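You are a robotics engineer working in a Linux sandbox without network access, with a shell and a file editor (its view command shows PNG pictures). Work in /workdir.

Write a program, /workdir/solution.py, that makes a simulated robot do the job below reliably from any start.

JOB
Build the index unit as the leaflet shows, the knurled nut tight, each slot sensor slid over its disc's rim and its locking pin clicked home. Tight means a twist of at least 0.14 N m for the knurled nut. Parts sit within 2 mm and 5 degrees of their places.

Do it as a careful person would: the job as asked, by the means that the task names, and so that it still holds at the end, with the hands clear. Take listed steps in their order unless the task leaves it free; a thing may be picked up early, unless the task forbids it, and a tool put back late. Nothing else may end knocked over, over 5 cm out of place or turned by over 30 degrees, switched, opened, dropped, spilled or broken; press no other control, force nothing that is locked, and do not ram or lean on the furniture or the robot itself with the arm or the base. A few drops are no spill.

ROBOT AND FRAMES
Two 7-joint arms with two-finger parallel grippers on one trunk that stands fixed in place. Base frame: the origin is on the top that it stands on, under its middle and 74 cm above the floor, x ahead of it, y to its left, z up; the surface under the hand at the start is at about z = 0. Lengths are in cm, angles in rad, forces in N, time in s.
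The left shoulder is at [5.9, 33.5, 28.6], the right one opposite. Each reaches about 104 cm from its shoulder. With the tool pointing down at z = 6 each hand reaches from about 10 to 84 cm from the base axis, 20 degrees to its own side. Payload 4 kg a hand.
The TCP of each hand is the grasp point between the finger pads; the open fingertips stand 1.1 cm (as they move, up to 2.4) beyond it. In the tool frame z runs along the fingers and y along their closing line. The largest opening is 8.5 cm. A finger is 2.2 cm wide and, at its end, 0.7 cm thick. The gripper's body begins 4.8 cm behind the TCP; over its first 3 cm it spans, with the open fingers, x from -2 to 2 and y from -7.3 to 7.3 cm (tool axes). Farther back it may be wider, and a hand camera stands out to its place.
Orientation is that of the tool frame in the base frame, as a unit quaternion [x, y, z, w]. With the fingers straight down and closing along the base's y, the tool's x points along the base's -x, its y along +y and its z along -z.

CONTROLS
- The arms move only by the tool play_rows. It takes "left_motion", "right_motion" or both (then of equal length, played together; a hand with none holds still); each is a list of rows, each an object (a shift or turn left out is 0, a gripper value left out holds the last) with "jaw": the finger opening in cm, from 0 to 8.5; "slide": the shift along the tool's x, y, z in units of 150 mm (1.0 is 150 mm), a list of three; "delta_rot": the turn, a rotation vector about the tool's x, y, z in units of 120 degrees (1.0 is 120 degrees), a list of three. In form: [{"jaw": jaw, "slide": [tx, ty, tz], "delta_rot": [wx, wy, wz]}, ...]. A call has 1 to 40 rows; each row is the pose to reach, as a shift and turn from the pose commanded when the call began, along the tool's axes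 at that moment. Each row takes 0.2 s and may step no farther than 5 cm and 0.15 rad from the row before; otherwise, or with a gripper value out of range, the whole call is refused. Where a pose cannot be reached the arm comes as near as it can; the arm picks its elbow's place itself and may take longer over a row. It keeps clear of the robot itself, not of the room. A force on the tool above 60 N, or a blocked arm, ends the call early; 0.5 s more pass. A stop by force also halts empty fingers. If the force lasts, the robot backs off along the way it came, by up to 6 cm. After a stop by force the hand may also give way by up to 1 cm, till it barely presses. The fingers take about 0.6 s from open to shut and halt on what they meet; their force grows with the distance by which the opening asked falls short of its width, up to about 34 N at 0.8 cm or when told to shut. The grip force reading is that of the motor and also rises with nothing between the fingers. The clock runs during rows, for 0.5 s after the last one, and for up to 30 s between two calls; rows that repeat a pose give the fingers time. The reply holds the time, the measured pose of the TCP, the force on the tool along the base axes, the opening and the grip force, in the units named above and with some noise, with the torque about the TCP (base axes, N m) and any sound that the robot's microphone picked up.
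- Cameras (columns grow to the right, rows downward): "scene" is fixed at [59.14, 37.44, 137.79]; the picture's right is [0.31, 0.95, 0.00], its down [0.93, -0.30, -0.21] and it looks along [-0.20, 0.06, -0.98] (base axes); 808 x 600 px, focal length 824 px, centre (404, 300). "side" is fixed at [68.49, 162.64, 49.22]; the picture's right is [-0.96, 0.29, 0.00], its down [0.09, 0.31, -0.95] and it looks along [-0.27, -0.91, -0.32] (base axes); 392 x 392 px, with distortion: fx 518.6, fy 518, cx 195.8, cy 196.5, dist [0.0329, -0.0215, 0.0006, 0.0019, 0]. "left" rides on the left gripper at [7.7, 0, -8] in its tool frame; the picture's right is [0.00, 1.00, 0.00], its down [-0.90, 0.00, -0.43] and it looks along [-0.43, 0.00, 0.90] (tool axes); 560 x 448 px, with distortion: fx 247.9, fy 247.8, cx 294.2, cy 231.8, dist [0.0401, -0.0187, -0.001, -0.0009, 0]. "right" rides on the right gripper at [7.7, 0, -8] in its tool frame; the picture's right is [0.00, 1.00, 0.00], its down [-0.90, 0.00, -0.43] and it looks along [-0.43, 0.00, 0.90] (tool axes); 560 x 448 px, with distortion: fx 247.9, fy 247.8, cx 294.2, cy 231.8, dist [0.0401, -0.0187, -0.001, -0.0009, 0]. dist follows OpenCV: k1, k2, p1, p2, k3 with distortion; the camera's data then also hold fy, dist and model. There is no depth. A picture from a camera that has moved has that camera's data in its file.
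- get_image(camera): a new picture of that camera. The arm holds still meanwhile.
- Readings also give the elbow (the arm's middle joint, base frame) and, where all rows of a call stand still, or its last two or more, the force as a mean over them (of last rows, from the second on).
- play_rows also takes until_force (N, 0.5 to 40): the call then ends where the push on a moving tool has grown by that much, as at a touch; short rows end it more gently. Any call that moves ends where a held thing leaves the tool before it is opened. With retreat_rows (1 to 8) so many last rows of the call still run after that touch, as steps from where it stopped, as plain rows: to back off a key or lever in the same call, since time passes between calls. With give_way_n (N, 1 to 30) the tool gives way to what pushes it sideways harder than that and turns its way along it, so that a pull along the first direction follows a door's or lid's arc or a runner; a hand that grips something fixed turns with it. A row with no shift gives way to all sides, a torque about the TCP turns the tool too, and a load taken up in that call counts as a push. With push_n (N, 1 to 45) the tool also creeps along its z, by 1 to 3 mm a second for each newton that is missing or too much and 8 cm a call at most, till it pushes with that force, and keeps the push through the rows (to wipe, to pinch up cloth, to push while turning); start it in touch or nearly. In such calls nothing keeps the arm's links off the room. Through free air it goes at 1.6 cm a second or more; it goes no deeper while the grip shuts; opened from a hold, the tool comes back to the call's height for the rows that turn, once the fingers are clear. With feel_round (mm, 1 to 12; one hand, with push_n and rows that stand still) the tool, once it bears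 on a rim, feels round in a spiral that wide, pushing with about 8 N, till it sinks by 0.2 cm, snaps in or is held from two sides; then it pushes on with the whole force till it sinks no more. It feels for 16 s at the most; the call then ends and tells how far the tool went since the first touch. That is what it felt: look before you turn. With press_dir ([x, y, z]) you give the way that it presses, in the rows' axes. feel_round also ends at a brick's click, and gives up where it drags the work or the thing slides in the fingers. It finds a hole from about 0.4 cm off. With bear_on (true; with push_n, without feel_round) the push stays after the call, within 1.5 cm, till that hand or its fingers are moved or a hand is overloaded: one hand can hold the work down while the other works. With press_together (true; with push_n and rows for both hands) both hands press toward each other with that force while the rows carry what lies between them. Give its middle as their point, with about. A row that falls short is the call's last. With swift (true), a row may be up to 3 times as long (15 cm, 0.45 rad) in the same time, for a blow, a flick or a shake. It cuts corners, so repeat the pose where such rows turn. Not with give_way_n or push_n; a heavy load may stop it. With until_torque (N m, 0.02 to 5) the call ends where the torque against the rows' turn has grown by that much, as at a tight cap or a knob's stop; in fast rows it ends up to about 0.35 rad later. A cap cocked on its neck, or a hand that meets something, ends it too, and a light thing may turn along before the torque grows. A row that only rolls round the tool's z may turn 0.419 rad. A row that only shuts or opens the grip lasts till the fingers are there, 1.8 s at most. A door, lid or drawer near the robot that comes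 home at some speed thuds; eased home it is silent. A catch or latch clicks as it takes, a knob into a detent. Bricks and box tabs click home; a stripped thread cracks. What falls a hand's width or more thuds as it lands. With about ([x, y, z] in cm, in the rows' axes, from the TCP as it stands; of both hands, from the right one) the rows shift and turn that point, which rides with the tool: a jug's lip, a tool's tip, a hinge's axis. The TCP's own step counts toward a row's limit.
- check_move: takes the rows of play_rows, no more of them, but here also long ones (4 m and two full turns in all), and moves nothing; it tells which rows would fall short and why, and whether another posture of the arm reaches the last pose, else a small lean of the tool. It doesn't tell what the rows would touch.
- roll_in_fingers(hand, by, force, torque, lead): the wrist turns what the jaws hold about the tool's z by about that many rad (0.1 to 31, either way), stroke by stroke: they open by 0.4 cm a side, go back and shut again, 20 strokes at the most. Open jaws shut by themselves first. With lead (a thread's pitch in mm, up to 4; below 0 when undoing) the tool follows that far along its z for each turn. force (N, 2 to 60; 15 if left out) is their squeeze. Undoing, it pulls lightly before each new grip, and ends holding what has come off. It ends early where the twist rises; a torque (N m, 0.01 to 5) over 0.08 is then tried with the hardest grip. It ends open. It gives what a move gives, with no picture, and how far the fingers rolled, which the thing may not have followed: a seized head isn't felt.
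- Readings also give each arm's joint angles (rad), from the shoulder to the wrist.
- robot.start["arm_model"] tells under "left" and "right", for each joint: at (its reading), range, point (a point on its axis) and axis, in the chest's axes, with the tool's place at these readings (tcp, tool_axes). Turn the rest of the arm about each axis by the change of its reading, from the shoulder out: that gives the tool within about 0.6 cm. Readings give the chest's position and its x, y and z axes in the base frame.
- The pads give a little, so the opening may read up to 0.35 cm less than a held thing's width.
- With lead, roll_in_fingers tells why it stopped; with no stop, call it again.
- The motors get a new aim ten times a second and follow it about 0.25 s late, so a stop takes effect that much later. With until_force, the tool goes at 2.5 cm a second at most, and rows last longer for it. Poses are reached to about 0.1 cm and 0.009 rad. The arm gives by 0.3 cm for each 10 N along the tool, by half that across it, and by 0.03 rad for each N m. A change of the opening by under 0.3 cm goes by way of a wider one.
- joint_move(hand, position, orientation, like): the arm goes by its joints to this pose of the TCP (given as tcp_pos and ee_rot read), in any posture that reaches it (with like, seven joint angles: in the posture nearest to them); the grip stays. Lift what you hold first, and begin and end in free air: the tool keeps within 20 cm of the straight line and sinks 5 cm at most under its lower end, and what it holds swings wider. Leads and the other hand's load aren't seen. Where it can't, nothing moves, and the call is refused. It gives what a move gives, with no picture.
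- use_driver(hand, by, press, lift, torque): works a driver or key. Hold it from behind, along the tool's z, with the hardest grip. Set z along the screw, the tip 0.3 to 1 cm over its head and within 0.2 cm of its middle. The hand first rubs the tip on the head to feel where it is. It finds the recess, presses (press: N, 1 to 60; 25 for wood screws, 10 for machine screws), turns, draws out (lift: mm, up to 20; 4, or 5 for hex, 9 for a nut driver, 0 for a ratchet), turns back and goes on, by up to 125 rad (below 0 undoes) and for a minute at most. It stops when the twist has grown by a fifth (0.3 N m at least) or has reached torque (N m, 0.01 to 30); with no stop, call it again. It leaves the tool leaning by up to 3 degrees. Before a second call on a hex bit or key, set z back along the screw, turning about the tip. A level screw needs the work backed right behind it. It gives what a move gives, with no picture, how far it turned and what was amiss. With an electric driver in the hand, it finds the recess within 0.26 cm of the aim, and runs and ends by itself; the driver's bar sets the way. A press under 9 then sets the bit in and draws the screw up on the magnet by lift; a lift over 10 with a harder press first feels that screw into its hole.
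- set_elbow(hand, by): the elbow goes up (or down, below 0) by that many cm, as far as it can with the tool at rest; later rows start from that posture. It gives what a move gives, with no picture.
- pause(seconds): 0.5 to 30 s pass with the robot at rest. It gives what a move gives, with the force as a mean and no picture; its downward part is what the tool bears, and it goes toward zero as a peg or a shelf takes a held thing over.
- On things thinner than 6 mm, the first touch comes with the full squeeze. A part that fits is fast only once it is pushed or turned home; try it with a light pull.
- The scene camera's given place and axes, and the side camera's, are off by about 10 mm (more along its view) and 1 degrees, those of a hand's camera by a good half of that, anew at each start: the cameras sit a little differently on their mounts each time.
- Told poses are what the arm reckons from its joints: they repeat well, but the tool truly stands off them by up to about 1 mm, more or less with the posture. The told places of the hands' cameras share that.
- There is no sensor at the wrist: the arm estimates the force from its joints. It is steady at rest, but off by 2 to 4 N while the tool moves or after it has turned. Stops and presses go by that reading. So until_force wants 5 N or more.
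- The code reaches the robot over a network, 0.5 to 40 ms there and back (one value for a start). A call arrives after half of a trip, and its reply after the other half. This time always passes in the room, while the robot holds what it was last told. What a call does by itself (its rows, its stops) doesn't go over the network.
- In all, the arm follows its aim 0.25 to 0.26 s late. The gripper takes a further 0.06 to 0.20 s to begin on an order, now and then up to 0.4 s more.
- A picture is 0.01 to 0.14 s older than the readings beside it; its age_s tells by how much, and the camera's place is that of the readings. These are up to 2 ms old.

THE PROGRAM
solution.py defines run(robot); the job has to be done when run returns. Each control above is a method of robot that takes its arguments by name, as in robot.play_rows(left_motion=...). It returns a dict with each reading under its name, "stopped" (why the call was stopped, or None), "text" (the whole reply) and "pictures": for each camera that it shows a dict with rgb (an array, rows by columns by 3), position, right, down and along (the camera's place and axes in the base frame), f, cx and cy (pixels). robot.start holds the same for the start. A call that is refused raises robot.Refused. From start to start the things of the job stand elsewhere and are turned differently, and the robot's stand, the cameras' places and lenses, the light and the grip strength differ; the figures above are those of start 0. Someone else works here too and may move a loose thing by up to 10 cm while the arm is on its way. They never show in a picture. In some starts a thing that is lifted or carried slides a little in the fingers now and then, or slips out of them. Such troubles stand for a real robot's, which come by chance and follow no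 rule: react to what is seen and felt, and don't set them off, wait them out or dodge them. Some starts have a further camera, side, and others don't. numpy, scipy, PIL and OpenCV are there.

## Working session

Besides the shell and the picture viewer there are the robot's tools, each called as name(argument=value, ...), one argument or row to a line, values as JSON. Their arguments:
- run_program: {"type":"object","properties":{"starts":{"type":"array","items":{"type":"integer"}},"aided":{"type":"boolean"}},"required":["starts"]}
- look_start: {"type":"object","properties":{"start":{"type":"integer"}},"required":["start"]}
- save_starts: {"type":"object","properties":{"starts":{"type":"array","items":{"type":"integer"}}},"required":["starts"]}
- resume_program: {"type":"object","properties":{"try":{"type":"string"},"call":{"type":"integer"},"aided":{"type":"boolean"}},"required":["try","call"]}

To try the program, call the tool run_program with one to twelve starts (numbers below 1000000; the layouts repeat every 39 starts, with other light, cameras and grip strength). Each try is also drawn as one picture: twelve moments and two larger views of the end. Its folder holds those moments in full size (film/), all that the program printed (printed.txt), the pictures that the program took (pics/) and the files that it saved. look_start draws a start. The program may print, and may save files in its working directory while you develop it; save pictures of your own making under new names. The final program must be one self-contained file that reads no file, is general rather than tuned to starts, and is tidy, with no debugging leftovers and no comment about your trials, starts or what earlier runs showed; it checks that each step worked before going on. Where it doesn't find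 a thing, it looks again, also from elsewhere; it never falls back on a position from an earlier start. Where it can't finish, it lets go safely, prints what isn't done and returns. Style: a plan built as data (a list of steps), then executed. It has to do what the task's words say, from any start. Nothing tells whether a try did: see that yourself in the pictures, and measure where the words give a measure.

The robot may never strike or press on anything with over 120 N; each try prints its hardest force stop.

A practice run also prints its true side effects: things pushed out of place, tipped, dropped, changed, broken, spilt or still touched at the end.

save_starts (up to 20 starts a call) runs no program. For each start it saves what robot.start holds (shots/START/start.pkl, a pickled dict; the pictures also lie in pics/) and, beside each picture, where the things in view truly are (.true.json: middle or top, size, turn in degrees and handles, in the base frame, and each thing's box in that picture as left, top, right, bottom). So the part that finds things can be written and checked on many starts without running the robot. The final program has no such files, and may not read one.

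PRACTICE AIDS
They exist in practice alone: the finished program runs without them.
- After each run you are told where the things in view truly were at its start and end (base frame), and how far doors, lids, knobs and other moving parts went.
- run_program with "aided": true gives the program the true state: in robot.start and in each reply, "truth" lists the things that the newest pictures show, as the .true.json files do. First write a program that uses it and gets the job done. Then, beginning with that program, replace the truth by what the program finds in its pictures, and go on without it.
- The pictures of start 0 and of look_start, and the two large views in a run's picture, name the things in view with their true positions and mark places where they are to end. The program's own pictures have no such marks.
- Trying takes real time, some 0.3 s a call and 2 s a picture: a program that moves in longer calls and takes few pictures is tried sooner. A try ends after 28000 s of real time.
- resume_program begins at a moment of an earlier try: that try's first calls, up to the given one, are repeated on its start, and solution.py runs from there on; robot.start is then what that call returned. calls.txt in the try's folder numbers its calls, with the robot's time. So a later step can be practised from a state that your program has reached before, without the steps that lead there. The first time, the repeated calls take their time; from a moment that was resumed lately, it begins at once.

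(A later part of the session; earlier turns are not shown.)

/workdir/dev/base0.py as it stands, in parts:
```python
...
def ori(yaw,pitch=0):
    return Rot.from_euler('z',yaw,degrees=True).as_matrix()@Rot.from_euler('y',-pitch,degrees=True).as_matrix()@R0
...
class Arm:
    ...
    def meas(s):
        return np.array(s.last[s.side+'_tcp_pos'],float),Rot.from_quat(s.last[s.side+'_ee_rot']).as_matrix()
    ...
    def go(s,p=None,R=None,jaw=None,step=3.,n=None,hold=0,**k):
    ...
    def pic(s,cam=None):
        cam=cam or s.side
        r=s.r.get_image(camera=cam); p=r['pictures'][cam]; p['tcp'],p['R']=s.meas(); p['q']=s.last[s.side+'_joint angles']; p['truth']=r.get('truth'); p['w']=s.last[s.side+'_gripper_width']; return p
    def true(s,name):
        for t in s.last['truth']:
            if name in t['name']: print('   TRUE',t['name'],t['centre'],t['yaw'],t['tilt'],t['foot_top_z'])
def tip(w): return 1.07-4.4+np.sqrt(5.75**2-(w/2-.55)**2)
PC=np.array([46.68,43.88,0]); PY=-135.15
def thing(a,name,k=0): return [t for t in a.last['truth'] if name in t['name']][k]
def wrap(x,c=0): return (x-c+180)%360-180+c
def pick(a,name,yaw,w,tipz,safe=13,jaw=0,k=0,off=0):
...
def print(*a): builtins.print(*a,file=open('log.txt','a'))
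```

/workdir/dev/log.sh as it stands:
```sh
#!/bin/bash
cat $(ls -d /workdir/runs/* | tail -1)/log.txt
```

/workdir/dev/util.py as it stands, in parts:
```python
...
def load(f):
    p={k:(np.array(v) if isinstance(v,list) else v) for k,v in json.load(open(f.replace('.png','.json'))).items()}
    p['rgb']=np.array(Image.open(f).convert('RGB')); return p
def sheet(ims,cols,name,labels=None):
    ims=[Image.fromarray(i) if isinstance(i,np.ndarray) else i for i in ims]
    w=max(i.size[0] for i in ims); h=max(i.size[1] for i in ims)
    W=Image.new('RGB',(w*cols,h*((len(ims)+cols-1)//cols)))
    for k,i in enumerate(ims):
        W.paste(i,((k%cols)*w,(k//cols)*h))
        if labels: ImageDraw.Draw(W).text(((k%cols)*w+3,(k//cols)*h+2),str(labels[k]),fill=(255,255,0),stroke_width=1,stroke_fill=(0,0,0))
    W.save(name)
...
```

```bash
cd /workdir; dev/log.sh
```

```text
  z [46.73, 43.92, 11.77] F [-1.7, -0.8, 10.9] Tz -0.38 nut [9.3, 10.7] 1 123.0 shaft -142.0 rel -95.0
  z [46.69, 43.88, 11.68] F [-6.2, -1.6, 9.8] Tz -0.16 nut [9.3, 10.7] 1 -17.0 shaft -144.0 rel 127.0
  z [46.7, 43.9, 11.61] F [-4.6, 0.0, 8.4] Tz -0.12 nut [9.2, 10.6] 0 -157.0 shaft -144.0 rel -13.0
  z [46.7, 43.9, 11.61] F [-1.6, -0.5, 4.0] Tz -0.18 nut [9.2, 10.6] 0 -157.0 shaft -144.0 rel -13.0
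  z [46.68, 43.82, 11.6] F [-0.4, 1.1, -1.0] Tz -0.41 nut [9.2, 10.6] 0 -157.0 shaft -144.0 rel -13.0
  z [46.67, 43.85, 11.57] F [-0.5, 1.1, 0.0] Tz -0.39 nut [9.2, 10.6] 0 -157.0 shaft -144.0 rel -13.0
  z [46.69, 43.86, 11.57] F [-3.4, -0.1, 9.8] Tz -0.42 nut [9.2, 10.6] 0 -157.0 shaft -144.0 rel -13.0
  z [46.76, 43.91, 11.54] F [-3.0, -1.4, 11.2] Tz -0.21 nut [9.2, 10.6] 1 163.0 shaft -145.0 rel -52.0
  z [46.7, 43.85, 11.53] F [-3.9, -0.5, 7.9] Tz -0.25 nut [9.2, 10.6] 0 123.0 shaft -145.0 rel -92.0
  z [46.69, 43.87, 11.51] F [-4.9, -3.3, 9.0] Tz -0.21 nut [9.2, 10.6] 0 83.0 shaft -145.0 rel -132.0
  z [46.74, 43.87, 11.5] F [-4.8, -2.7, 8.1] Tz -0.39 nut [9.2, 10.6] 1 43.0 shaft -145.0 rel -172.0
  z [46.74, 43.88, 11.48] F [-5.3, -2.9, 7.9] Tz -0.19 nut [9.1, 10.6] 1 3.0 shaft -153.0 rel 156.0
  z [46.73, 43.87, 11.47] F [-4.9, -1.8, 11.5] Tz -0.32 nut [9.1, 10.6] 1 -37.0 shaft 167.0 rel 156.0
  z [46.75, 43.92, 11.46] F [-5.6, -1.9, 11.1] Tz -0.46 nut [9.1, 10.6] 1 -77.0 shaft 127.0 rel 156.0
  z [46.68, 43.88, 11.46] F [-0.3, -0.1, 2.5] Tz -0.46 nut [9.2, 10.6] 0 -78.0 shaft 127.0 rel 155.0
  z [46.65, 43.86, 11.56] F [-0.2, 0.7, -0.3] Tz -0.4 nut [9.2, 10.6] 0 -78.0 shaft 127.0 rel 155.0
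  z [46.66, 43.86, 11.57] F [-0.1, 0.5, 0.2] Tz -0.36 nut [9.2, 10.6] 0 -78.0 shaft 127.0 rel 155.0
  z [46.87, 43.92, 10.48] F [-6.5, -2.2, 43.6] Tz -0.16 nut [9.1, 10.6] 1 -78.0 shaft 127.0 rel 155.0
  z [46.92, 43.91, 10.46] F [-5.7, -4.2, 42.5] Tz -0.01 nut [9.1, 10.6] 1 -96.0 shaft 116.0 rel 148.0
  z [46.91, 43.84, 10.44] F [-8.2, -4.2, 41.4] Tz -0.04 nut [9.1, 10.6] 1 -117.0 shaft 97.0 rel 146.0
  z [46.87, 43.79, 10.44] F [-7.8, -4.5, 41.3] Tz -0.22 nut [9.1, 10.6] 1 -137.0 shaft 77.0 rel 146.0
  z [46.84, 43.76, 10.45] F [-10.3, -6.1, 44.4] Tz -0.19 nut [9.1, 10.6] 1 -156.0 shaft 58.0 rel 146.0
  z [46.77, 43.76, 10.43] F [-10.0, -6.0, 42.6] Tz -0.09 nut [9.1, 10.6] 1 -176.0 shaft 38.0 rel 146.0
  z [46.75, 43.76, 10.43] F [-11.6, -5.8, 42.9] Tz -0.15 nut [9.1, 10.6] 1 164.0 shaft 18.0 rel 146.0
  z [46.73, 43.77, 10.43] F [-11.0, -6.3, 42.8] Tz -0.29 nut [9.1, 10.6] 1 144.0 shaft -1.0 rel 145.0
  z [46.75, 43.8, 10.44] F [-13.7, -6.2, 42.0] Tz -0.21 nut [9.1, 10.6] 2 124.0 shaft -21.0 rel 145.0
  z [46.68, 43.83, 10.43] F [-13.1, -3.3, 39.6] Tz -0.02 nut [9.1, 10.6] 1 104.0 shaft -41.0 rel 145.0
  z [46.71, 43.87, 10.43] F [-13.7, -4.8, 42.3] Tz 0.02 nut [9.1, 10.6] 1 85.0 shaft -60.0 rel 145.0
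  z [46.72, 43.86, 10.43] F [-13.6, -3.3, 41.9] Tz -0.01 nut [9.1, 10.6] 1 64.0 shaft -80.0 rel 144.0
  z [46.75, 43.89, 10.42] F [-12.7, -3.1, 41.3] Tz 0.02 nut [9.1, 10.6] 1 45.0 shaft -99.0 rel 144.0
  z [46.77, 43.94, 10.42] F [-13.3, -1.8, 44.1] Tz 0.04 nut [9.1, 10.6] 1 26.0 shaft -119.0 rel 145.0
  z [46.81, 43.98, 10.44] F [-12.0, -2.0, 43.7] Tz -0.08 nut [9.1, 10.6] 1 5.0 shaft -139.0 rel 144.0
  z [46.71, 43.89, 10.43] F [-0.8, 0.0, 14.0] Tz -0.22 nut [9.1, 10.6] 1 6.0 shaft -139.0 rel 145.0
  z [46.65, 43.81, 10.34] F [-0.2, 1.2, 13.3] Tz -0.36 nut [9.2, 10.6] 0 -108.0 shaft 107.0 rel 145.0
```

```bash
cd /workdir
cat dev/base0.py > solution.py; cat >> solution.py <<'E'
def run(robot):
    a=Arm(robot); out=[]
    for name,w,tz,seat in [('pulley',4,.4,4.1),('slotted',2.4,.35,5.9),('spacer',2,.25,7.0),('home',2.4,.35,8.0)]:
        t=thing(a,name); sy=thing(a,'index shaft')['yaw']; d=wrap(t['yaw']-sy)
        h=pick(a,name,-110+d/2,w,tz,safe=15); a.quiet=True
        y=-110-d/2
        a.go(PC+Z*(h+12),ori(y+25)); a.go(PC+Z*(h+10.5),ori(y+25))
        a.go(PC+Z*(h+seat+.3),step=.2,until_force=6); a.true(name); a.true('index shaft')
        if name!='spacer':
          for dy in [25,20,16,12,8,4]:
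            if a.meas()[0][2]<h+8.7: break
            a.go(R=ori(y+dy),n=4,push_n=5); print(dy,thing(a,name)['foot_top_z'],thing(a,name)['yaw'],thing(a,'index shaft')['yaw'],a.last['left_contact_force'],a.meas()[0][2]-h)
          a.go(PC+Z*(h+seat+.3),ori(y),step=.2)
          for dy in [10,25,10,0,-10,-25,0]:
            a.go(PC+Z*(h+seat+.3),ori(y+dy)); print(dy,thing(a,name)['foot_top_z'],thing(a,name)['yaw'],thing(a,'index shaft')['yaw'],a.last['left_contact_force'])
        a.go(PC+Z*(h+seat-.3),step=.2,until_force=6); a.true(name); a.true('index shaft')
        a.go(jaw=w+1.2); a.go([*a.p[:2],15]); a.true(name)
E
sed -n 30,38p runs/009_start0/calls.txt
```

```text
30 48.8 s play_rows
31 48.8 s get_image
32 49.6 s play_rows
33 51.8 s play_rows
34 52.5 s play_rows
35 54.2 s play_rows
36 55.9 s play_rows
37 57.4 s play_rows
38 61.0 s play_rows
```

resume_program(
  try="009_start0",
  call=30,
  aided=true,
)

```text
start 0: the program ran to its end; ended at 174 s after 87 calls; force stops 0; side effects: none; picture: runs/013_start0/film.png
truly, at the start (base frame, cm): ball bearing middle [58.9, 52.6, 0.8], turned 120.0 degrees; index shaft middle [37.6, 58.5, 4.1], turned -75.0 degrees; timing pulley middle [40.8, 66.9, 0.9], turned 108.0 degrees; slotted disc middle [56.8, 64.7, 0.6], turned 15.0 degrees; spacer ring middle [47.1, 57.2, 0.5], turned 105.0 degrees; home disc middle [47.2, 73.6, 0.6], turned -168.0 degrees; short slot sensor middle [26.8, 16.8, 2.8], turned 19.0 degrees; tall slot sensor middle [32.1, 49.2, 3.9], turned 43.0 degrees; knurled nut middle [59.7, 45.7, 0.7], turned 0.0 degrees; locking pin middle [29.3, 35.4, 1.8], turned -120.0 degrees; locking pin middle [21.0, 35.8, 1.8], turned -61.0 degrees; index unit leaflet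 middle [57.9, 22.0, 13.3], turned -136.0 degrees; shaft board middle [35.7, 25.8, 1.1], turned -135.0 degrees
truly, at the end (base frame, cm): ball bearing middle [46.7, 43.9, 2.5], turned 121.0 degrees; index shaft middle [46.7, 43.9, 5.9], turned -162.0 degrees; timing pulley middle [46.7, 43.9, 5.0], turned -154.0 degrees; slotted disc middle [46.7, 43.9, 6.5], turned -154.0 degrees; spacer ring middle [46.7, 43.9, 7.5], turned -139.0 degrees; home disc middle [46.7, 43.9, 8.6], turned -153.0 degrees; short slot sensor middle [26.8, 16.8, 2.8], turned 19.0 degrees; tall slot sensor middle [32.1, 49.2, 3.9], turned 43.0 degrees; knurled nut middle [59.7, 45.7, 0.7], turned 0.0 degrees; locking pin middle [29.3, 35.4, 1.8], turned -120.0 degrees; locking pin middle [21.0, 35.8, 1.8], turned -61.0 degrees; index unit leaflet middle [57.9, 22.0, 13.3], turned -136.0 degrees; shaft board middle [35.7, 25.8, 1.1], turned -135.0 degrees
```

```bash
cd /workdir; dev/log.sh | cut -c1-150
```

```text
go 55.8 [40.85 66.9   2.64] err [0.042 0.006 0.015] [-0.03  0.27 -0.11] F [-0.1, -0.9, -0.1] [0.03, -0.16, -0.21] w 3.96 33.9 
go 65.0 [46.71 43.92 11.51] err [0.03  0.04  4.476] [ 0.21 -0.06 -0.19] F [-0.4, 0.0, 0.6] [0.02, -0.15, 0.15] w 3.96 33.4 {'stopped': 'stopped in row
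   TRUE timing pulley [46.8, 43.9, 9.8] -110.0 0 [8.8, 10.7]
   TRUE index shaft [46.8, 43.9, 5.9] -134.0 1 [1.8, 10.0]
25 [8.8, 10.6] -110.0 -134.0 [-0.6, 0.3, 5.6] 8.845828902702578
20 [8.8, 10.6] -115.0 -134.0 [-1.6, -0.8, 4.2] 8.825828902702579
16 [8.8, 10.6] -119.0 -134.0 [-0.3, 0.3, 4.0] 8.805828902702578
12 [8.8, 10.6] -123.0 -134.0 [-0.2, -0.1, 3.8] 8.815828902702577
8 [8.1, 9.9] -127.0 -133.0 [0.4, -0.4, -0.9] 8.085828902702579
10 [4.4, 6.3] -125.0 -132.0 [0.4, -1.5, -0.8]
25 [4.4, 6.3] -110.0 -118.0 [0.4, 0.0, 0.0]
10 [4.4, 6.2] -125.0 -119.0 [-0.1, -0.3, -1.3]
0 [4.4, 6.2] -135.0 -126.0 [-0.5, 0.2, -1.0]
-10 [4.4, 6.2] -145.0 -138.0 [-0.6, -1.1, -0.4]
-25 [4.4, 6.3] -160.0 -152.0 [-0.8, -0.4, -2.9]
0 [4.4, 6.2] -135.0 -144.0 [-0.9, 0.0, -0.4]
go 84.4 [46.63 43.86  6.78] err [-0.05  -0.02   0.346] [-0.04 -0.09 -0.17] F [0.0, -0.9, 0.1] [0.24, 0.1, 0.11] w 3.96 33.2 {'stopped': 'stopped in ro
   TRUE timing pulley [46.7, 43.9, 5.0] -135.0 0 [4.1, 5.9]
   TRUE index shaft [46.7, 43.8, 5.9] -143.0 0 [1.8, 10.0]
   TRUE timing pulley [46.7, 43.9, 5.0] -135.0 0 [4.1, 5.9]
go 92.8 [56.81 64.72  2.71] err [ 0.007  0.014 -0.026] [-0.08  0.13  0.41] F [2.0, -0.1, -0.4] [0.06, 0.24, -0.12] w 2.4 33.8 
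go 101.9 [46.7  43.88 11.54] err [0.02  0.    2.607] [-0.21 -0.03  0.3 ] F [-1.6, 0.0, -0.2] [0.13, -0.16, 0.16] w 2.4 33.9 {'stopped': 'stopped in ro
   TRUE slotted disc [46.7, 43.9, 9.4] -118.0 0 [8.8, 10.0]
   TRUE index shaft [46.7, 43.8, 5.9] -143.0 0 [1.8, 10.0]
25 [8.8, 10.0] -119.0 -144.0 [-2.3, -0.4, 4.1] 8.81685725716572
20 [8.8, 9.9] -124.0 -144.0 [-1.5, -0.7, 6.3] 8.78685725716572
16 [8.8, 9.9] -128.0 -144.0 [-1.7, -1.4, 4.9] 8.77685725716572
12 [8.8, 9.9] -132.0 -144.0 [-2.0, -0.9, 3.6] 8.76685725716572
8 [8.4, 9.5] -136.0 -144.0 [-0.4, -0.3, 0.2] 8.386857257165719
10 [6.3, 7.4] -134.0 -142.0 [-1.1, 0.1, 0.7]
25 [6.3, 7.4] -119.0 -128.0 [-1.0, -1.7, -0.6]
10 [6.2, 7.4] -134.0 -128.0 [-0.4, -0.5, -0.6]
0 [6.2, 7.3] -144.0 -135.0 [-1.1, -1.1, 0.4]
-10 [6.2, 7.4] -154.0 -144.0 [-0.7, -0.4, 0.0]
-25 [6.2, 7.4] -169.0 -159.0 [-2.4, -0.4, -0.4]
0 [6.2, 7.4] -144.0 -153.0 [-0.8, -0.5, -0.9]
go 119.7 [46.68 43.84  8.61] err [ 0.    -0.04   0.277] [ 0.   -0.1  -0.07] F [-0.7, 0.3, 1.4] [0.06, -0.08, 0.15] w 2.4 34.2 {'stopped': 'stopped in 
   TRUE slotted disc [46.7, 43.9, 6.5] -144.0 0 [5.9, 7.0]
   TRUE index shaft [46.7, 43.9, 5.9] -153.0 0 [1.8, 10.0]
   TRUE slotted disc [46.7, 43.9, 6.5] -144.0 0 [5.9, 7.0]
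go 127.9 [47.09 57.28  2.64] err [-0.011  0.069 -0.012] [-0.13  0.18  0.1 ] F [0.6, -0.3, -0.3] [0.15, -0.06, 0.21] w 2.01 33.4 
   TRUE spacer ring [46.7, 43.9, 7.8] -129.0 0 [7.3, 8.3]
   TRUE index shaft [46.7, 43.9, 5.9] -153.0 0 [1.8, 10.0]
   TRUE spacer ring [46.8, 43.9, 7.5] -129.0 0 [7.0, 8.0]
   TRUE index shaft [46.7, 43.9, 5.9] -153.0 0 [1.8, 10.0]
   TRUE spacer ring [46.8, 43.9, 7.5] -129.0 0 [7.0, 8.0]
go 147.9 [47.1 73.6  2.7] err [-0.086  0.    -0.025] [0.08 0.05 0.06] F [-1.6, -1.9, 0.2] [0.46, -0.34, 0.03] w 2.4 33.1 
go 155.4 [46.73 43.88 11.54] err [0.05  0.    0.507] [-0.03  0.3   0.  ] F [-1.0, 1.6, 0.2] [-0.35, -0.12, -0.12] w 2.4 33.3 {'stopped': 'stopped in r
   TRUE home disc [46.7, 43.9, 9.4] -128.0 0 [8.8, 9.9]
   TRUE index shaft [46.7, 43.9, 5.9] -153.0 0 [1.8, 10.0]
25 [8.8, 10.0] -128.0 -153.0 [-2.4, 1.6, 4.6] 8.81685725716572
20 [8.8, 9.9] -133.0 -153.0 [-1.5, 0.1, 5.8] 8.806857257165719
16 [8.8, 9.9] -137.0 -153.0 [-1.5, 0.7, 3.0] 8.78685725716572
12 [8.8, 9.9] -141.0 -153.0 [-2.4, -1.2, 6.4] 8.77685725716572
8 [8.6, 9.8] -145.0 -153.0 [0.0, 0.4, -0.2] 8.61685725716572
10 [8.3, 9.5] -143.0 -152.0 [0.2, 0.3, -0.7]
25 [8.3, 9.5] -128.0 -138.0 [0.2, 0.3, 0.0]
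10 [8.3, 9.4] -143.0 -138.0 [-0.8, 0.3, -0.8]
0 [8.3, 9.4] -153.0 -144.0 [-0.4, -0.4, -2.1]
-10 [8.3, 9.5] -163.0 -153.0 [-0.9, 0.4, -0.7]
-25 [8.3, 9.5] -178.0 -169.0 [-1.0, 0.5, -1.1]
0 [8.3, 9.5] -153.0 -162.0 [0.4, 0.5, -0.6]
   TRUE home disc [46.7, 43.9, 8.6] -153.0 0 [8.0, 9.1]
   TRUE index shaft [46.7, 43.9, 5.9] -162.0 0 [1.8, 10.0]
   TRUE home disc [46.7, 43.9, 8.6] -153.0 0 [8.0, 9.1]
```

```bash
cd /workdir
sed -n 18,22p runs/012_start0/calls.txt; grep -n '^16[4-7] ' runs/012_start0/calls.txt
cat dev/base0.py > solution.py; cat >> solution.py <<'E'
def st(a):
    n=thing(a,'nut'); s=thing(a,'index shaft'); r=a.last; M=a.meas()[1]
    print('  yaw',round(np.degrees(np.arctan2(-M[1,0],-M[0,0])),1),'F',r['left_contact_force'],'Tz',r['left_torque'][2],r['right_torque'][2],'nut',n['foot_top_z'],n['yaw'],'shaft',s['yaw'],s['tilt'],'rel',wrap(n['yaw']-s['yaw']),[thing(a,k)['yaw'] for k in ('pulley','slotted','home')])
def run(robot):
    a=Arm(robot); b=Arm(robot,'right'); out=[]; a.quiet=True
    a.go(PC+Z*11.9,ori(-80)); st(a)
    R=ori(38,75); zt=R[:,2]
    g=PC+Z*4.0-zt*(tip(4)-.9)
    b.go([25,22,25],ori(0))
    rows=b.rows(g-zt*7+Z*12,R); print(robot.check_move(right_motion=rows)['text'])
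    b.go(g-zt*7+Z*12,R,jaw=6); print(b.last['right_joint angles'])
    out.append(b.pic('side')); out.append(b.pic('scene')); out.append(b.pic())
    pickle.dump(out,open('views.pkl','wb'))
E
```

```text
18 25.7 s play_rows
19 26.8 s play_rows
20 28.3 s play_rows
21 30.7 s play_rows
22 30.7 s get_image
164:164 306.7 s play_rows
165:165 309.7 s play_rows
166:166 310.6 s play_rows
167:167 312.7 s play_rows
```

resume_program(
  try="012_start0",
  call=165,
  aided=true,
)

```text
start 0: the program crashed; ended at 313 s after 1 calls; force stops 0; side effects: none; picture: runs/014_start0/film.png
truly, at the start (base frame, cm): ball bearing middle [58.9, 52.6, 0.8], turned 120.0 degrees; index shaft middle [37.6, 58.5, 4.1], turned -75.0 degrees; timing pulley middle [40.8, 66.9, 0.9], turned 108.0 degrees; slotted disc middle [56.8, 64.7, 0.6], turned 15.0 degrees; spacer ring middle [47.1, 57.2, 0.5], turned 105.0 degrees; home disc middle [47.2, 73.6, 0.6], turned -168.0 degrees; short slot sensor middle [26.8, 16.8, 2.8], turned 19.0 degrees; tall slot sensor middle [32.1, 49.2, 3.9], turned 43.0 degrees; knurled nut middle [59.7, 45.7, 0.7], turned 0.0 degrees; locking pin middle [29.3, 35.4, 1.8], turned -120.0 degrees; locking pin middle [21.0, 35.8, 1.8], turned -61.0 degrees; index unit leaflet middle [57.9, 22.0, 13.3], turned -136.0 degrees; shaft board middle [35.7, 25.8, 1.1], turned -135.0 degrees
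truly, at the end (base frame, cm): ball bearing middle [46.7, 43.9, 2.5], turned 117.0 degrees; timing pulley middle [46.7, 43.9, 5.0], turned 126.0 degrees; slotted disc middle [46.7, 43.9, 6.5], turned 126.0 degrees; home disc middle [46.7, 43.9, 8.6], turned 127.0 degrees; short slot sensor middle [26.8, 16.8, 2.8], turned 19.0 degrees; tall slot sensor middle [32.1, 49.2, 3.9], turned 43.0 degrees; knurled nut middle [46.7, 43.9, 9.9], turned -78.0 degrees; locking pin middle [29.3, 35.4, 1.8], turned -120.0 degrees; locking pin middle [21.0, 35.8, 1.8], turned -61.0 degrees; shaft board middle [35.7, 25.8, 1.1], turned -135.0 degrees; index unit leaflet middle [57.9, 22.0, 13.3], turned -136.0 degrees
Traceback (most recent call last):
  File "solution.py", line 80, in run
    a.go(PC+Z*11.9,ori(-80)); st(a)
                              ~~^^^
  File "solution.py", line 76, in st
    n=thing(a,'nut'); s=thing(a,'index shaft'); r=a.last; M=a.meas()[1]
                        ~~~~~^^^^^^^^^^^^^^^^^
  File "solution.py", line 60, in thing
    def thing(a,name,k=0): return [t for t in a.last['truth'] if name in t['name']][k]
                                  ~~~~~~~~~~~~~~~~~~~~~~~~~~~~~~~~~~~~~~~~~~~~~~~~~^^^
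IndexError: list index out of range
```

```bash
cd /workdir; dev/log.sh | cut -c1-250; python -c "
from PIL import Image; print(Image.open('runs/014_start0/film.png').size, Image.open(sorted(__import__('glob').glob('runs/014_start0/film/*'))[-1]).size)"
```

```text
(1280, 1000) (640, 400)cat: /workdir/runs/014_start0/log.txt: No such file or directory
```

View /workdir/runs/014_start0/film.png

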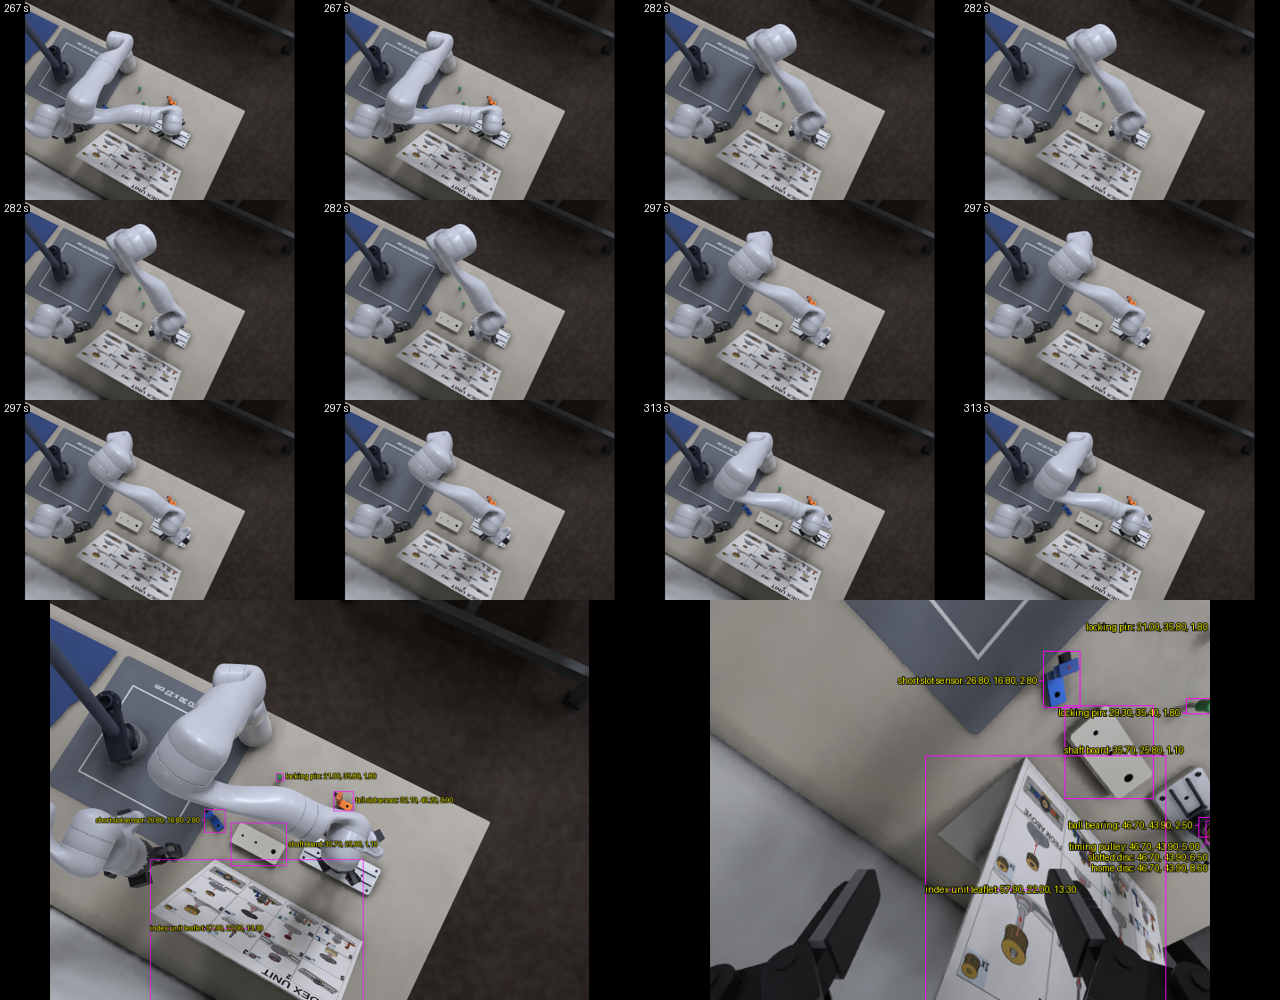

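```bash
cd /workdir; sed -i "s/^def thing(a,name,k=0): return .*/def thing(a,name,k=0): return ([t for t in a.last['truth'] if name in t['name']]+[dict(centre=None,yaw=np.nan,tilt=None,foot_top_z=None)]*2)[k]/" dev/base0.py solution.py
```

```text
(no output)
```

resume_program(
  try="012_start0",
  call=165,
  aided=true,
)

```text
start 0: the program ran to its end; ended at 319 s after 7 calls; force stops 0; side effects: none; picture: runs/015_start0/film.png
truly, at the start (base frame, cm): ball bearing middle [58.9, 52.6, 0.8], turned 120.0 degrees; index shaft middle [37.6, 58.5, 4.1], turned -75.0 degrees; timing pulley middle [40.8, 66.9, 0.9], turned 108.0 degrees; slotted disc middle [56.8, 64.7, 0.6], turned 15.0 degrees; spacer ring middle [47.1, 57.2, 0.5], turned 105.0 degrees; home disc middle [47.2, 73.6, 0.6], turned -168.0 degrees; short slot sensor middle [26.8, 16.8, 2.8], turned 19.0 degrees; tall slot sensor middle [32.1, 49.2, 3.9], turned 43.0 degrees; knurled nut middle [59.7, 45.7, 0.7], turned 0.0 degrees; locking pin middle [29.3, 35.4, 1.8], turned -120.0 degrees; locking pin middle [21.0, 35.8, 1.8], turned -61.0 degrees; index unit leaflet middle [57.9, 22.0, 13.3], turned -136.0 degrees; shaft board middle [35.7, 25.8, 1.1], turned -135.0 degrees
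truly, at the end (base frame, cm): ball bearing middle [46.7, 43.9, 2.5], turned 117.0 degrees; index shaft middle [46.7, 43.9, 5.9], turned 127.0 degrees; timing pulley middle [46.7, 43.9, 5.0], turned 126.0 degrees; slotted disc middle [46.7, 43.9, 6.5], turned 126.0 degrees; spacer ring middle [46.7, 43.9, 7.5], turned 126.0 degrees; home disc middle [46.7, 43.9, 8.6], turned 127.0 degrees; short slot sensor middle [26.8, 16.8, 2.8], turned 19.0 degrees; tall slot sensor middle [32.1, 49.2, 3.9], turned 43.0 degrees; knurled nut middle [46.7, 43.9, 9.9], turned -78.0 degrees; locking pin middle [29.3, 35.4, 1.8], turned -120.0 degrees; locking pin middle [21.0, 35.8, 1.8], turned -61.0 degrees; shaft board middle [35.7, 25.8, 1.1], turned -135.0 degrees; index unit leaflet middle [57.9, 22.0, 13.3], turned -136.0 degrees
```

```bash
cd /workdir; dev/log.sh | cut -c1-250; python - <<'E'
import sys; sys.path.insert(0,'dev')
from util import *
o=pickle.load(open(sorted(glob.glob('runs/*'))[-1]+'/views.pkl','rb'))
sheet([o[0]['rgb'],o[1]['rgb'][150:,150:710],o[2]['rgb']],3,'pics/a.png')
E
```

```text
  yaw -79.8 F [-2.1, 0.6, -2.4] Tz -0.36 0.07 nut [9.2, 10.6] -78.0 shaft 127.0 0 rel 155.0 [126.0, 126.0, 127.0]
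go 314.0 [30.78 14.27 25.24] err [ 5.78 -7.73  0.24] [-0.11  0.    0.  ] F [0.3, -1.7, 0.0] [0.16, -0.25, 0.07] w 8.52 0.1 {'right hand out of reach, approached as far as the arm can': 'row 4 (row 4: the arm would meet the other arm; short by 1.0 cm 
every row is in reach
go 318.4 [40.28 38.93 18.15] err [-0.056  0.006 -0.007] [-0.   -0.05 -0.2 ] F [-0.8, 0.1, 1.6] [-0.45, 0.04, 0.06] w 6.0 0.1 
[1.463, 1.007, 0.157, 1.485, 2.126, 0.778, 0.478]
```

View /workdir/pics/a.png

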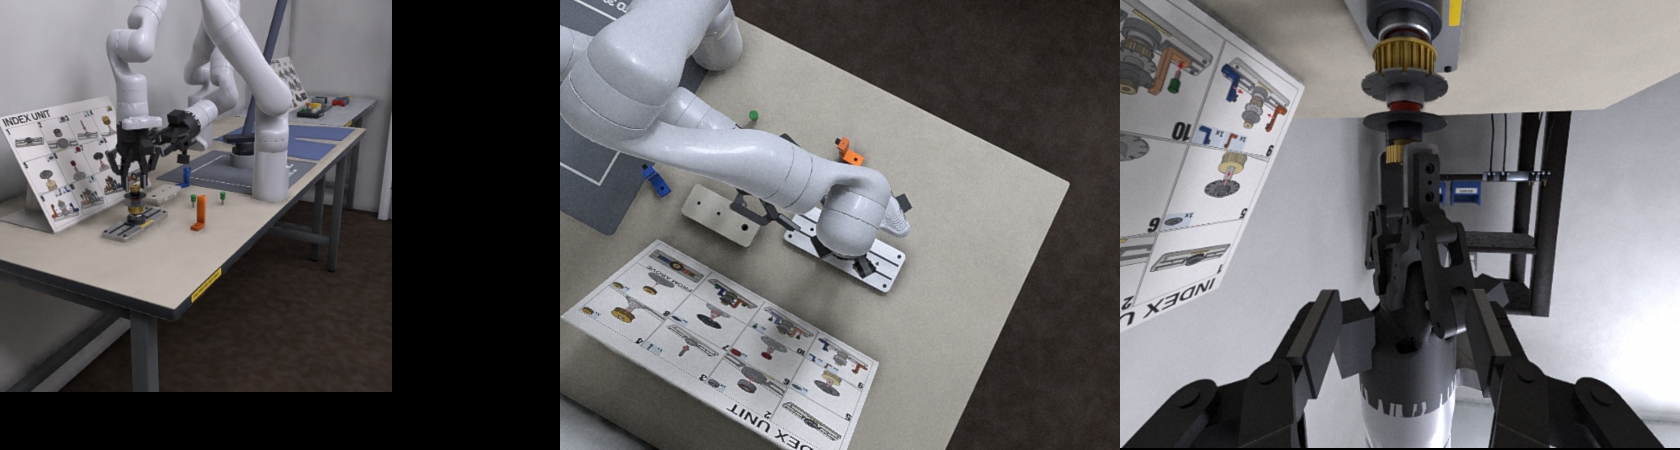

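```bash
cd /workdir; python - <<'E'
s=open('solution.py').read()
s=s[:s.index('def run(')]+'''def run(robot):
    a=Arm(robot); b=Arm(robot,'right'); out=[]; a.quiet=True
    a.go(PC+Z*11.85,ori(-110)); st(a)
    for y in range(-115,-180,-10): a.go(R=ori(y)); st(a)
    a.go(R=ori(-110)); a.go(R=ori(-115))
    R=ori(38,55); zt=R[:,2]
    g=PC+Z*6.0-zt*(tip(5.5)-.9)
    b.go(g-zt*7,R,jaw=7); b.go(g,R,step=.5,until_force=8); b.go(jaw=0); out.append(b.pic()); 
    a.go(jaw=0); st(a)
    for y in range(-118,-181,-3):
        a.go(R=ori(y),hold=2); st(a)
    a.go(jaw=3.6); st(a)
    pickle.dump(out,open('views.pkl','wb'))
'''
open('solution.py','w').write(s)
E
tail -1 runs/015_start0/calls.txt
```

```text
172 318.5 s get_image
```

resume_program(
  try="015_start0",
  call=171,
  aided=true,
)

```text
start 0: the program ran to its end; ended at 362 s after 37 calls; force stops 0; side effects: ix disc is still touched; picture: runs/016_start0/film.png
truly, at the start (base frame, cm): ball bearing middle [58.9, 52.6, 0.8], turned 120.0 degrees; index shaft middle [37.6, 58.5, 4.1], turned -75.0 degrees; timing pulley middle [40.8, 66.9, 0.9], turned 108.0 degrees; slotted disc middle [56.8, 64.7, 0.6], turned 15.0 degrees; spacer ring middle [47.1, 57.2, 0.5], turned 105.0 degrees; home disc middle [47.2, 73.6, 0.6], turned -168.0 degrees; short slot sensor middle [26.8, 16.8, 2.8], turned 19.0 degrees; tall slot sensor middle [32.1, 49.2, 3.9], turned 43.0 degrees; knurled nut middle [59.7, 45.7, 0.7], turned 0.0 degrees; locking pin middle [29.3, 35.4, 1.8], turned -120.0 degrees; locking pin middle [21.0, 35.8, 1.8], turned -61.0 degrees; index unit leaflet middle [57.9, 22.0, 13.3], turned -136.0 degrees; shaft board middle [35.7, 25.8, 1.1], turned -135.0 degrees
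truly, at the end (base frame, cm): ball bearing middle [46.7, 43.9, 2.5], turned 116.0 degrees; index shaft middle [46.7, 43.9, 5.9], turned 77.0 degrees; timing pulley middle [46.7, 43.9, 5.0], turned 85.0 degrees; slotted disc middle [46.7, 43.9, 6.5], turned 127.0 degrees; spacer ring middle [46.7, 43.9, 7.5], turned 125.0 degrees; home disc middle [46.7, 43.9, 8.6], turned 86.0 degrees; short slot sensor middle [26.8, 16.8, 2.8], turned 19.0 degrees; tall slot sensor middle [32.1, 49.2, 3.9], turned 43.0 degrees; knurled nut middle [46.7, 43.9, 9.9], turned -142.0 degrees; locking pin middle [29.3, 35.4, 1.8], turned -120.0 degrees; locking pin middle [21.0, 35.8, 1.8], turned -61.0 degrees; shaft board middle [35.7, 25.8, 1.1], turned -135.0 degrees; index unit leaflet middle [57.9, 22.0, 13.3], turned -136.0 degrees
```

```bash
cd /workdir; dev/log.sh | cut -c1-200
```

```text
  yaw -110.2 F [-2.2, -0.5, -1.5] Tz -0.32 0.0 nut [9.2, 10.6] -78.0 shaft 127.0 0 rel 155.0 [126.0, 126.0, 127.0]
  yaw -114.7 F [-1.3, -1.1, -0.5] Tz -0.34 0.01 nut [9.2, 10.6] -78.0 shaft 127.0 0 rel 155.0 [126.0, 126.0, 127.0]
  yaw -125.2 F [-2.0, -1.3, -1.7] Tz -0.24 0.07 nut [9.2, 10.6] -78.0 shaft 127.0 0 rel 155.0 [126.0, 126.0, 127.0]
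  yaw -135.0 F [-4.2, -1.2, -1.4] Tz -0.25 0.06 nut [9.2, 10.6] -78.0 shaft 127.0 0 rel 155.0 [126.0, 126.0, 127.0]
  yaw -145.1 F [-2.8, -1.0, -2.0] Tz -0.24 0.05 nut [9.2, 10.6] -78.0 shaft 127.0 0 rel 155.0 [126.0, 126.0, 127.0]
  yaw -154.9 F [-2.4, -1.4, -2.3] Tz -0.26 0.0 nut [9.2, 10.6] -78.0 shaft 127.0 0 rel 155.0 [126.0, 126.0, 127.0]
  yaw -164.9 F [-3.5, -1.0, -1.7] Tz -0.17 -0.09 nut [9.2, 10.6] -78.0 shaft 127.0 0 rel 155.0 [126.0, 126.0, 127.0]
  yaw -175.0 F [-2.7, -0.6, -2.5] Tz -0.15 -0.09 nut [9.2, 10.6] -78.0 shaft 127.0 0 rel 155.0 [126.0, 126.0, 127.0]
go 330.6 [41.51 39.79 10.7 ] err [ 0.047 -0.014  0.064] [ 0.09 -0.11  0.35] F [-0.9, 0.9, 0.4] [-0.3, -0.22, -0.02] w 7.0 0.1 
go 334.1 [46.04 43.26  6.57] err [ 0.059 -0.074 -0.051] [ 0.02 -0.02 -0.11] F [-0.7, -0.5, 0.0] [0.11, -0.11, -0.01] w 7.0 0.0 
go 335.7 [46.01 43.34  6.65] err [0.009 0.031 0.046] [ 0.04 -0.11 -0.09] F [0.3, -1.6, 0.5] [0.13, 0.05, 0.05] w 5.47 33.8 
  yaw -115.0 F [-2.4, -1.1, -1.2] Tz -0.31 0.08 nut [9.2, 10.6] -77.0 shaft 127.0 0 rel 156.0 [127.0, 127.0, 129.0]
  yaw -118.2 F [-2.9, -1.2, 0.7] Tz -0.27 -0.03 nut [9.2, 10.6] -80.0 shaft 124.0 0 rel 156.0 [124.0, 127.0, 129.0]
  yaw -120.9 F [-2.7, -2.4, -1.9] Tz -0.22 -0.04 nut [9.2, 10.6] -83.0 shaft 121.0 0 rel 156.0 [121.0, 127.0, 129.0]
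  yaw -123.8 F [-2.4, -1.9, -2.7] Tz -0.23 -0.07 nut [9.2, 10.6] -86.0 shaft 118.0 0 rel 156.0 [119.0, 127.0, 127.0]
  yaw -126.9 F [-2.8, -1.4, -1.7] Tz -0.32 -0.07 nut [9.2, 10.6] -89.0 shaft 115.0 0 rel 156.0 [116.0, 127.0, 124.0]
  yaw -129.9 F [-3.0, -0.6, -1.2] Tz -0.32 -0.06 nut [9.2, 10.6] -92.0 shaft 113.0 0 rel 155.0 [114.0, 127.0, 122.0]
  yaw -133.0 F [-2.9, -1.6, -1.6] Tz -0.36 -0.17 nut [9.2, 10.6] -95.0 shaft 112.0 0 rel 153.0 [113.0, 127.0, 120.0]
  yaw -135.8 F [-2.9, -3.0, -1.4] Tz -0.25 -0.14 nut [9.2, 10.6] -98.0 shaft 110.0 0 rel 152.0 [111.0, 127.0, 119.0]
  yaw -138.8 F [-3.2, -1.2, -2.6] Tz -0.31 -0.02 nut [9.2, 10.6] -101.0 shaft 108.0 0 rel 151.0 [110.0, 127.0, 117.0]
  yaw -141.9 F [-2.5, -0.9, -2.1] Tz -0.25 -0.07 nut [9.2, 10.6] -104.0 shaft 106.0 0 rel 150.0 [108.0, 127.0, 115.0]
  yaw -144.7 F [-3.5, -2.9, -2.7] Tz -0.19 -0.15 nut [9.2, 10.6] -107.0 shaft 104.0 0 rel 149.0 [106.0, 127.0, 113.0]
  yaw -148.1 F [-3.6, -1.4, -1.6] Tz -0.25 -0.12 nut [9.2, 10.6] -110.0 shaft 101.0 0 rel 149.0 [104.0, 127.0, 110.0]
  yaw -151.0 F [-4.6, -2.9, -1.4] Tz -0.37 0.02 nut [9.2, 10.6] -113.0 shaft 99.0 0 rel 148.0 [103.0, 127.0, 108.0]
  yaw -154.0 F [-3.0, -1.0, -0.5] Tz -0.27 0.1 nut [9.2, 10.6] -116.0 shaft 97.0 0 rel 147.0 [101.0, 127.0, 106.0]
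  yaw -157.0 F [-3.2, -3.0, -1.1] Tz -0.37 0.01 nut [9.2, 10.6] -119.0 shaft 95.0 0 rel 146.0 [100.0, 127.0, 104.0]
  yaw -159.9 F [-3.8, -4.0, -1.4] Tz -0.28 0.09 nut [9.2, 10.6] -122.0 shaft 93.0 0 rel 145.0 [98.0, 127.0, 102.0]
  yaw -162.6 F [-3.9, -2.5, -1.6] Tz -0.24 -0.05 nut [9.2, 10.6] -125.0 shaft 92.0 0 rel 143.0 [97.0, 127.0, 101.0]
  yaw -165.8 F [-3.1, -4.1, -1.7] Tz -0.22 -0.22 nut [9.1, 10.6] -128.0 shaft 90.0 0 rel 142.0 [96.0, 127.0, 99.0]
  yaw -169.0 F [-4.5, -4.1, -1.9] Tz -0.17 -0.06 nut [9.1, 10.6] -131.0 shaft 87.0 0 rel 142.0 [94.0, 127.0, 96.0]
  yaw -172.0 F [-3.7, -3.6, -1.5] Tz -0.17 0.01 nut [9.1, 10.6] -134.0 shaft 85.0 0 rel 141.0 [92.0, 127.0, 94.0]
  yaw -174.8 F [-2.9, -2.4, -2.3] Tz -0.25 0.05 nut [9.1, 10.6] -137.0 shaft 82.0 0 rel 141.0 [89.0, 127.0, 91.0]
  yaw -177.9 F [-4.2, -4.3, -1.6] Tz -0.48 0.02 nut [9.1, 10.6] -140.0 shaft 79.0 0 rel 141.0 [86.0, 127.0, 88.0]
  yaw -177.9 F [-3.9, -1.9, -1.7] Tz -0.43 -0.04 nut [9.1, 10.6] -142.0 shaft 77.0 0 rel 141.0 [85.0, 127.0, 86.0]
```

```bash
cd /workdir
python - <<'E'
s=open('solution.py').read()
s=s[:s.index('def run(')]+'''def run(robot):
    a=Arm(robot); b=Arm(robot,'right'); out=[]
    h=pick(a,'nut',-30,2.6,.35,safe=15); a.quiet=True
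    a.go(PC+Z*(h+12),ori(-30)); a.go(PC+Z*(h+10.5),ori(-30))
    a.go(PC+Z*(h+9.3),step=.1,until_force=6); st(a)
    for k in range(12):
        a.go(n=5,push_n=10); s0=thing(a,'index shaft')['yaw']
        for i in range(2):
            a.go(R=ori(-30-120*(i+1)),n=8,push_n=10); st(a)
        z=a.meas()[0][2]+.03
        done=abs(wrap(thing(a,'index shaft')['yaw']-s0))>15
        a.go(PC+z*Z,ori(-270),n=2,hold=1)
        a.go(jaw=3.6); a.go(R=ori(-150),n=7); a.go(PC+z*Z,R=ori(-30),n=7); a.go(jaw=0)
        if done: break
    d=(thing(a,'index shaft')['yaw']-45)%180
    a.go(R=ori(-30-d)); a.go(jaw=3.6); a.go(R=ori(-100)); st(a)
    R=ori(45,55); zt=R[:,2]
    g=PC+Z*6.3-zt*(tip(1.1)-1.1)
    b.go([30,14,25],ori(0)); b.go(g-zt*7+12*Z,ori(38,75),jaw=3);  b.go(g-zt*7,R); b.go(g,R,step=.5,until_force=8); b.go(jaw=0)
    a.go(jaw=0); st(a)
    for y in range(-106,-191,-6):
        a.go(R=ori(y),hold=2); st(a)
    a.go(jaw=3.6); st(a)
'''
open('solution.py','w').write(s)
E
```

```text
(no output)
```

resume_program(
  try="009_start0",
  call=30,
  aided=true,
)

```text
start 0: the program ran to its end; ended at 269 s after 114 calls; force stops 0; side effects: ix shaft is still touched; picture: runs/017_start0/film.png
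truly, at the start (base frame, cm): ball bearing middle [58.9, 52.6, 0.8], turned 120.0 degrees; index shaft middle [37.6, 58.5, 4.1], turned -75.0 degrees; timing pulley middle [40.8, 66.9, 0.9], turned 108.0 degrees; slotted disc middle [56.8, 64.7, 0.6], turned 15.0 degrees; spacer ring middle [47.1, 57.2, 0.5], turned 105.0 degrees; home disc middle [47.2, 73.6, 0.6], turned -168.0 degrees; short slot sensor middle [26.8, 16.8, 2.8], turned 19.0 degrees; tall slot sensor middle [32.1, 49.2, 3.9], turned 43.0 degrees; knurled nut middle [59.7, 45.7, 0.7], turned 0.0 degrees; locking pin middle [29.3, 35.4, 1.8], turned -120.0 degrees; locking pin middle [21.0, 35.8, 1.8], turned -61.0 degrees; index unit leaflet middle [57.9, 22.0, 13.3], turned -136.0 degrees; shaft board middle [35.7, 25.8, 1.1], turned -135.0 degrees
truly, at the end (base frame, cm): ball bearing middle [46.6, 43.8, 2.5], turned 115.0 degrees; index shaft middle [46.6, 43.9, 5.9], turned 163.0 degrees; timing pulley middle [40.8, 66.9, 0.9], turned 108.0 degrees; slotted disc middle [56.8, 64.7, 0.6], turned 15.0 degrees; spacer ring middle [47.1, 57.2, 0.5], turned 105.0 degrees; home disc middle [47.2, 73.6, 0.6], turned -168.0 degrees; short slot sensor middle [26.8, 16.8, 2.8], turned 19.0 degrees; tall slot sensor middle [32.1, 49.2, 3.9], turned 43.0 degrees; knurled nut middle [46.6, 43.9, 9.9], turned -63.0 degrees; locking pin middle [29.3, 35.4, 1.8], turned -120.0 degrees; locking pin middle [21.0, 35.8, 1.8], turned -61.0 degrees; shaft board middle [35.7, 25.8, 1.1], turned -135.0 degrees; index unit leaflet middle [57.9, 22.0, 13.3], turned -136.0 degrees
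```

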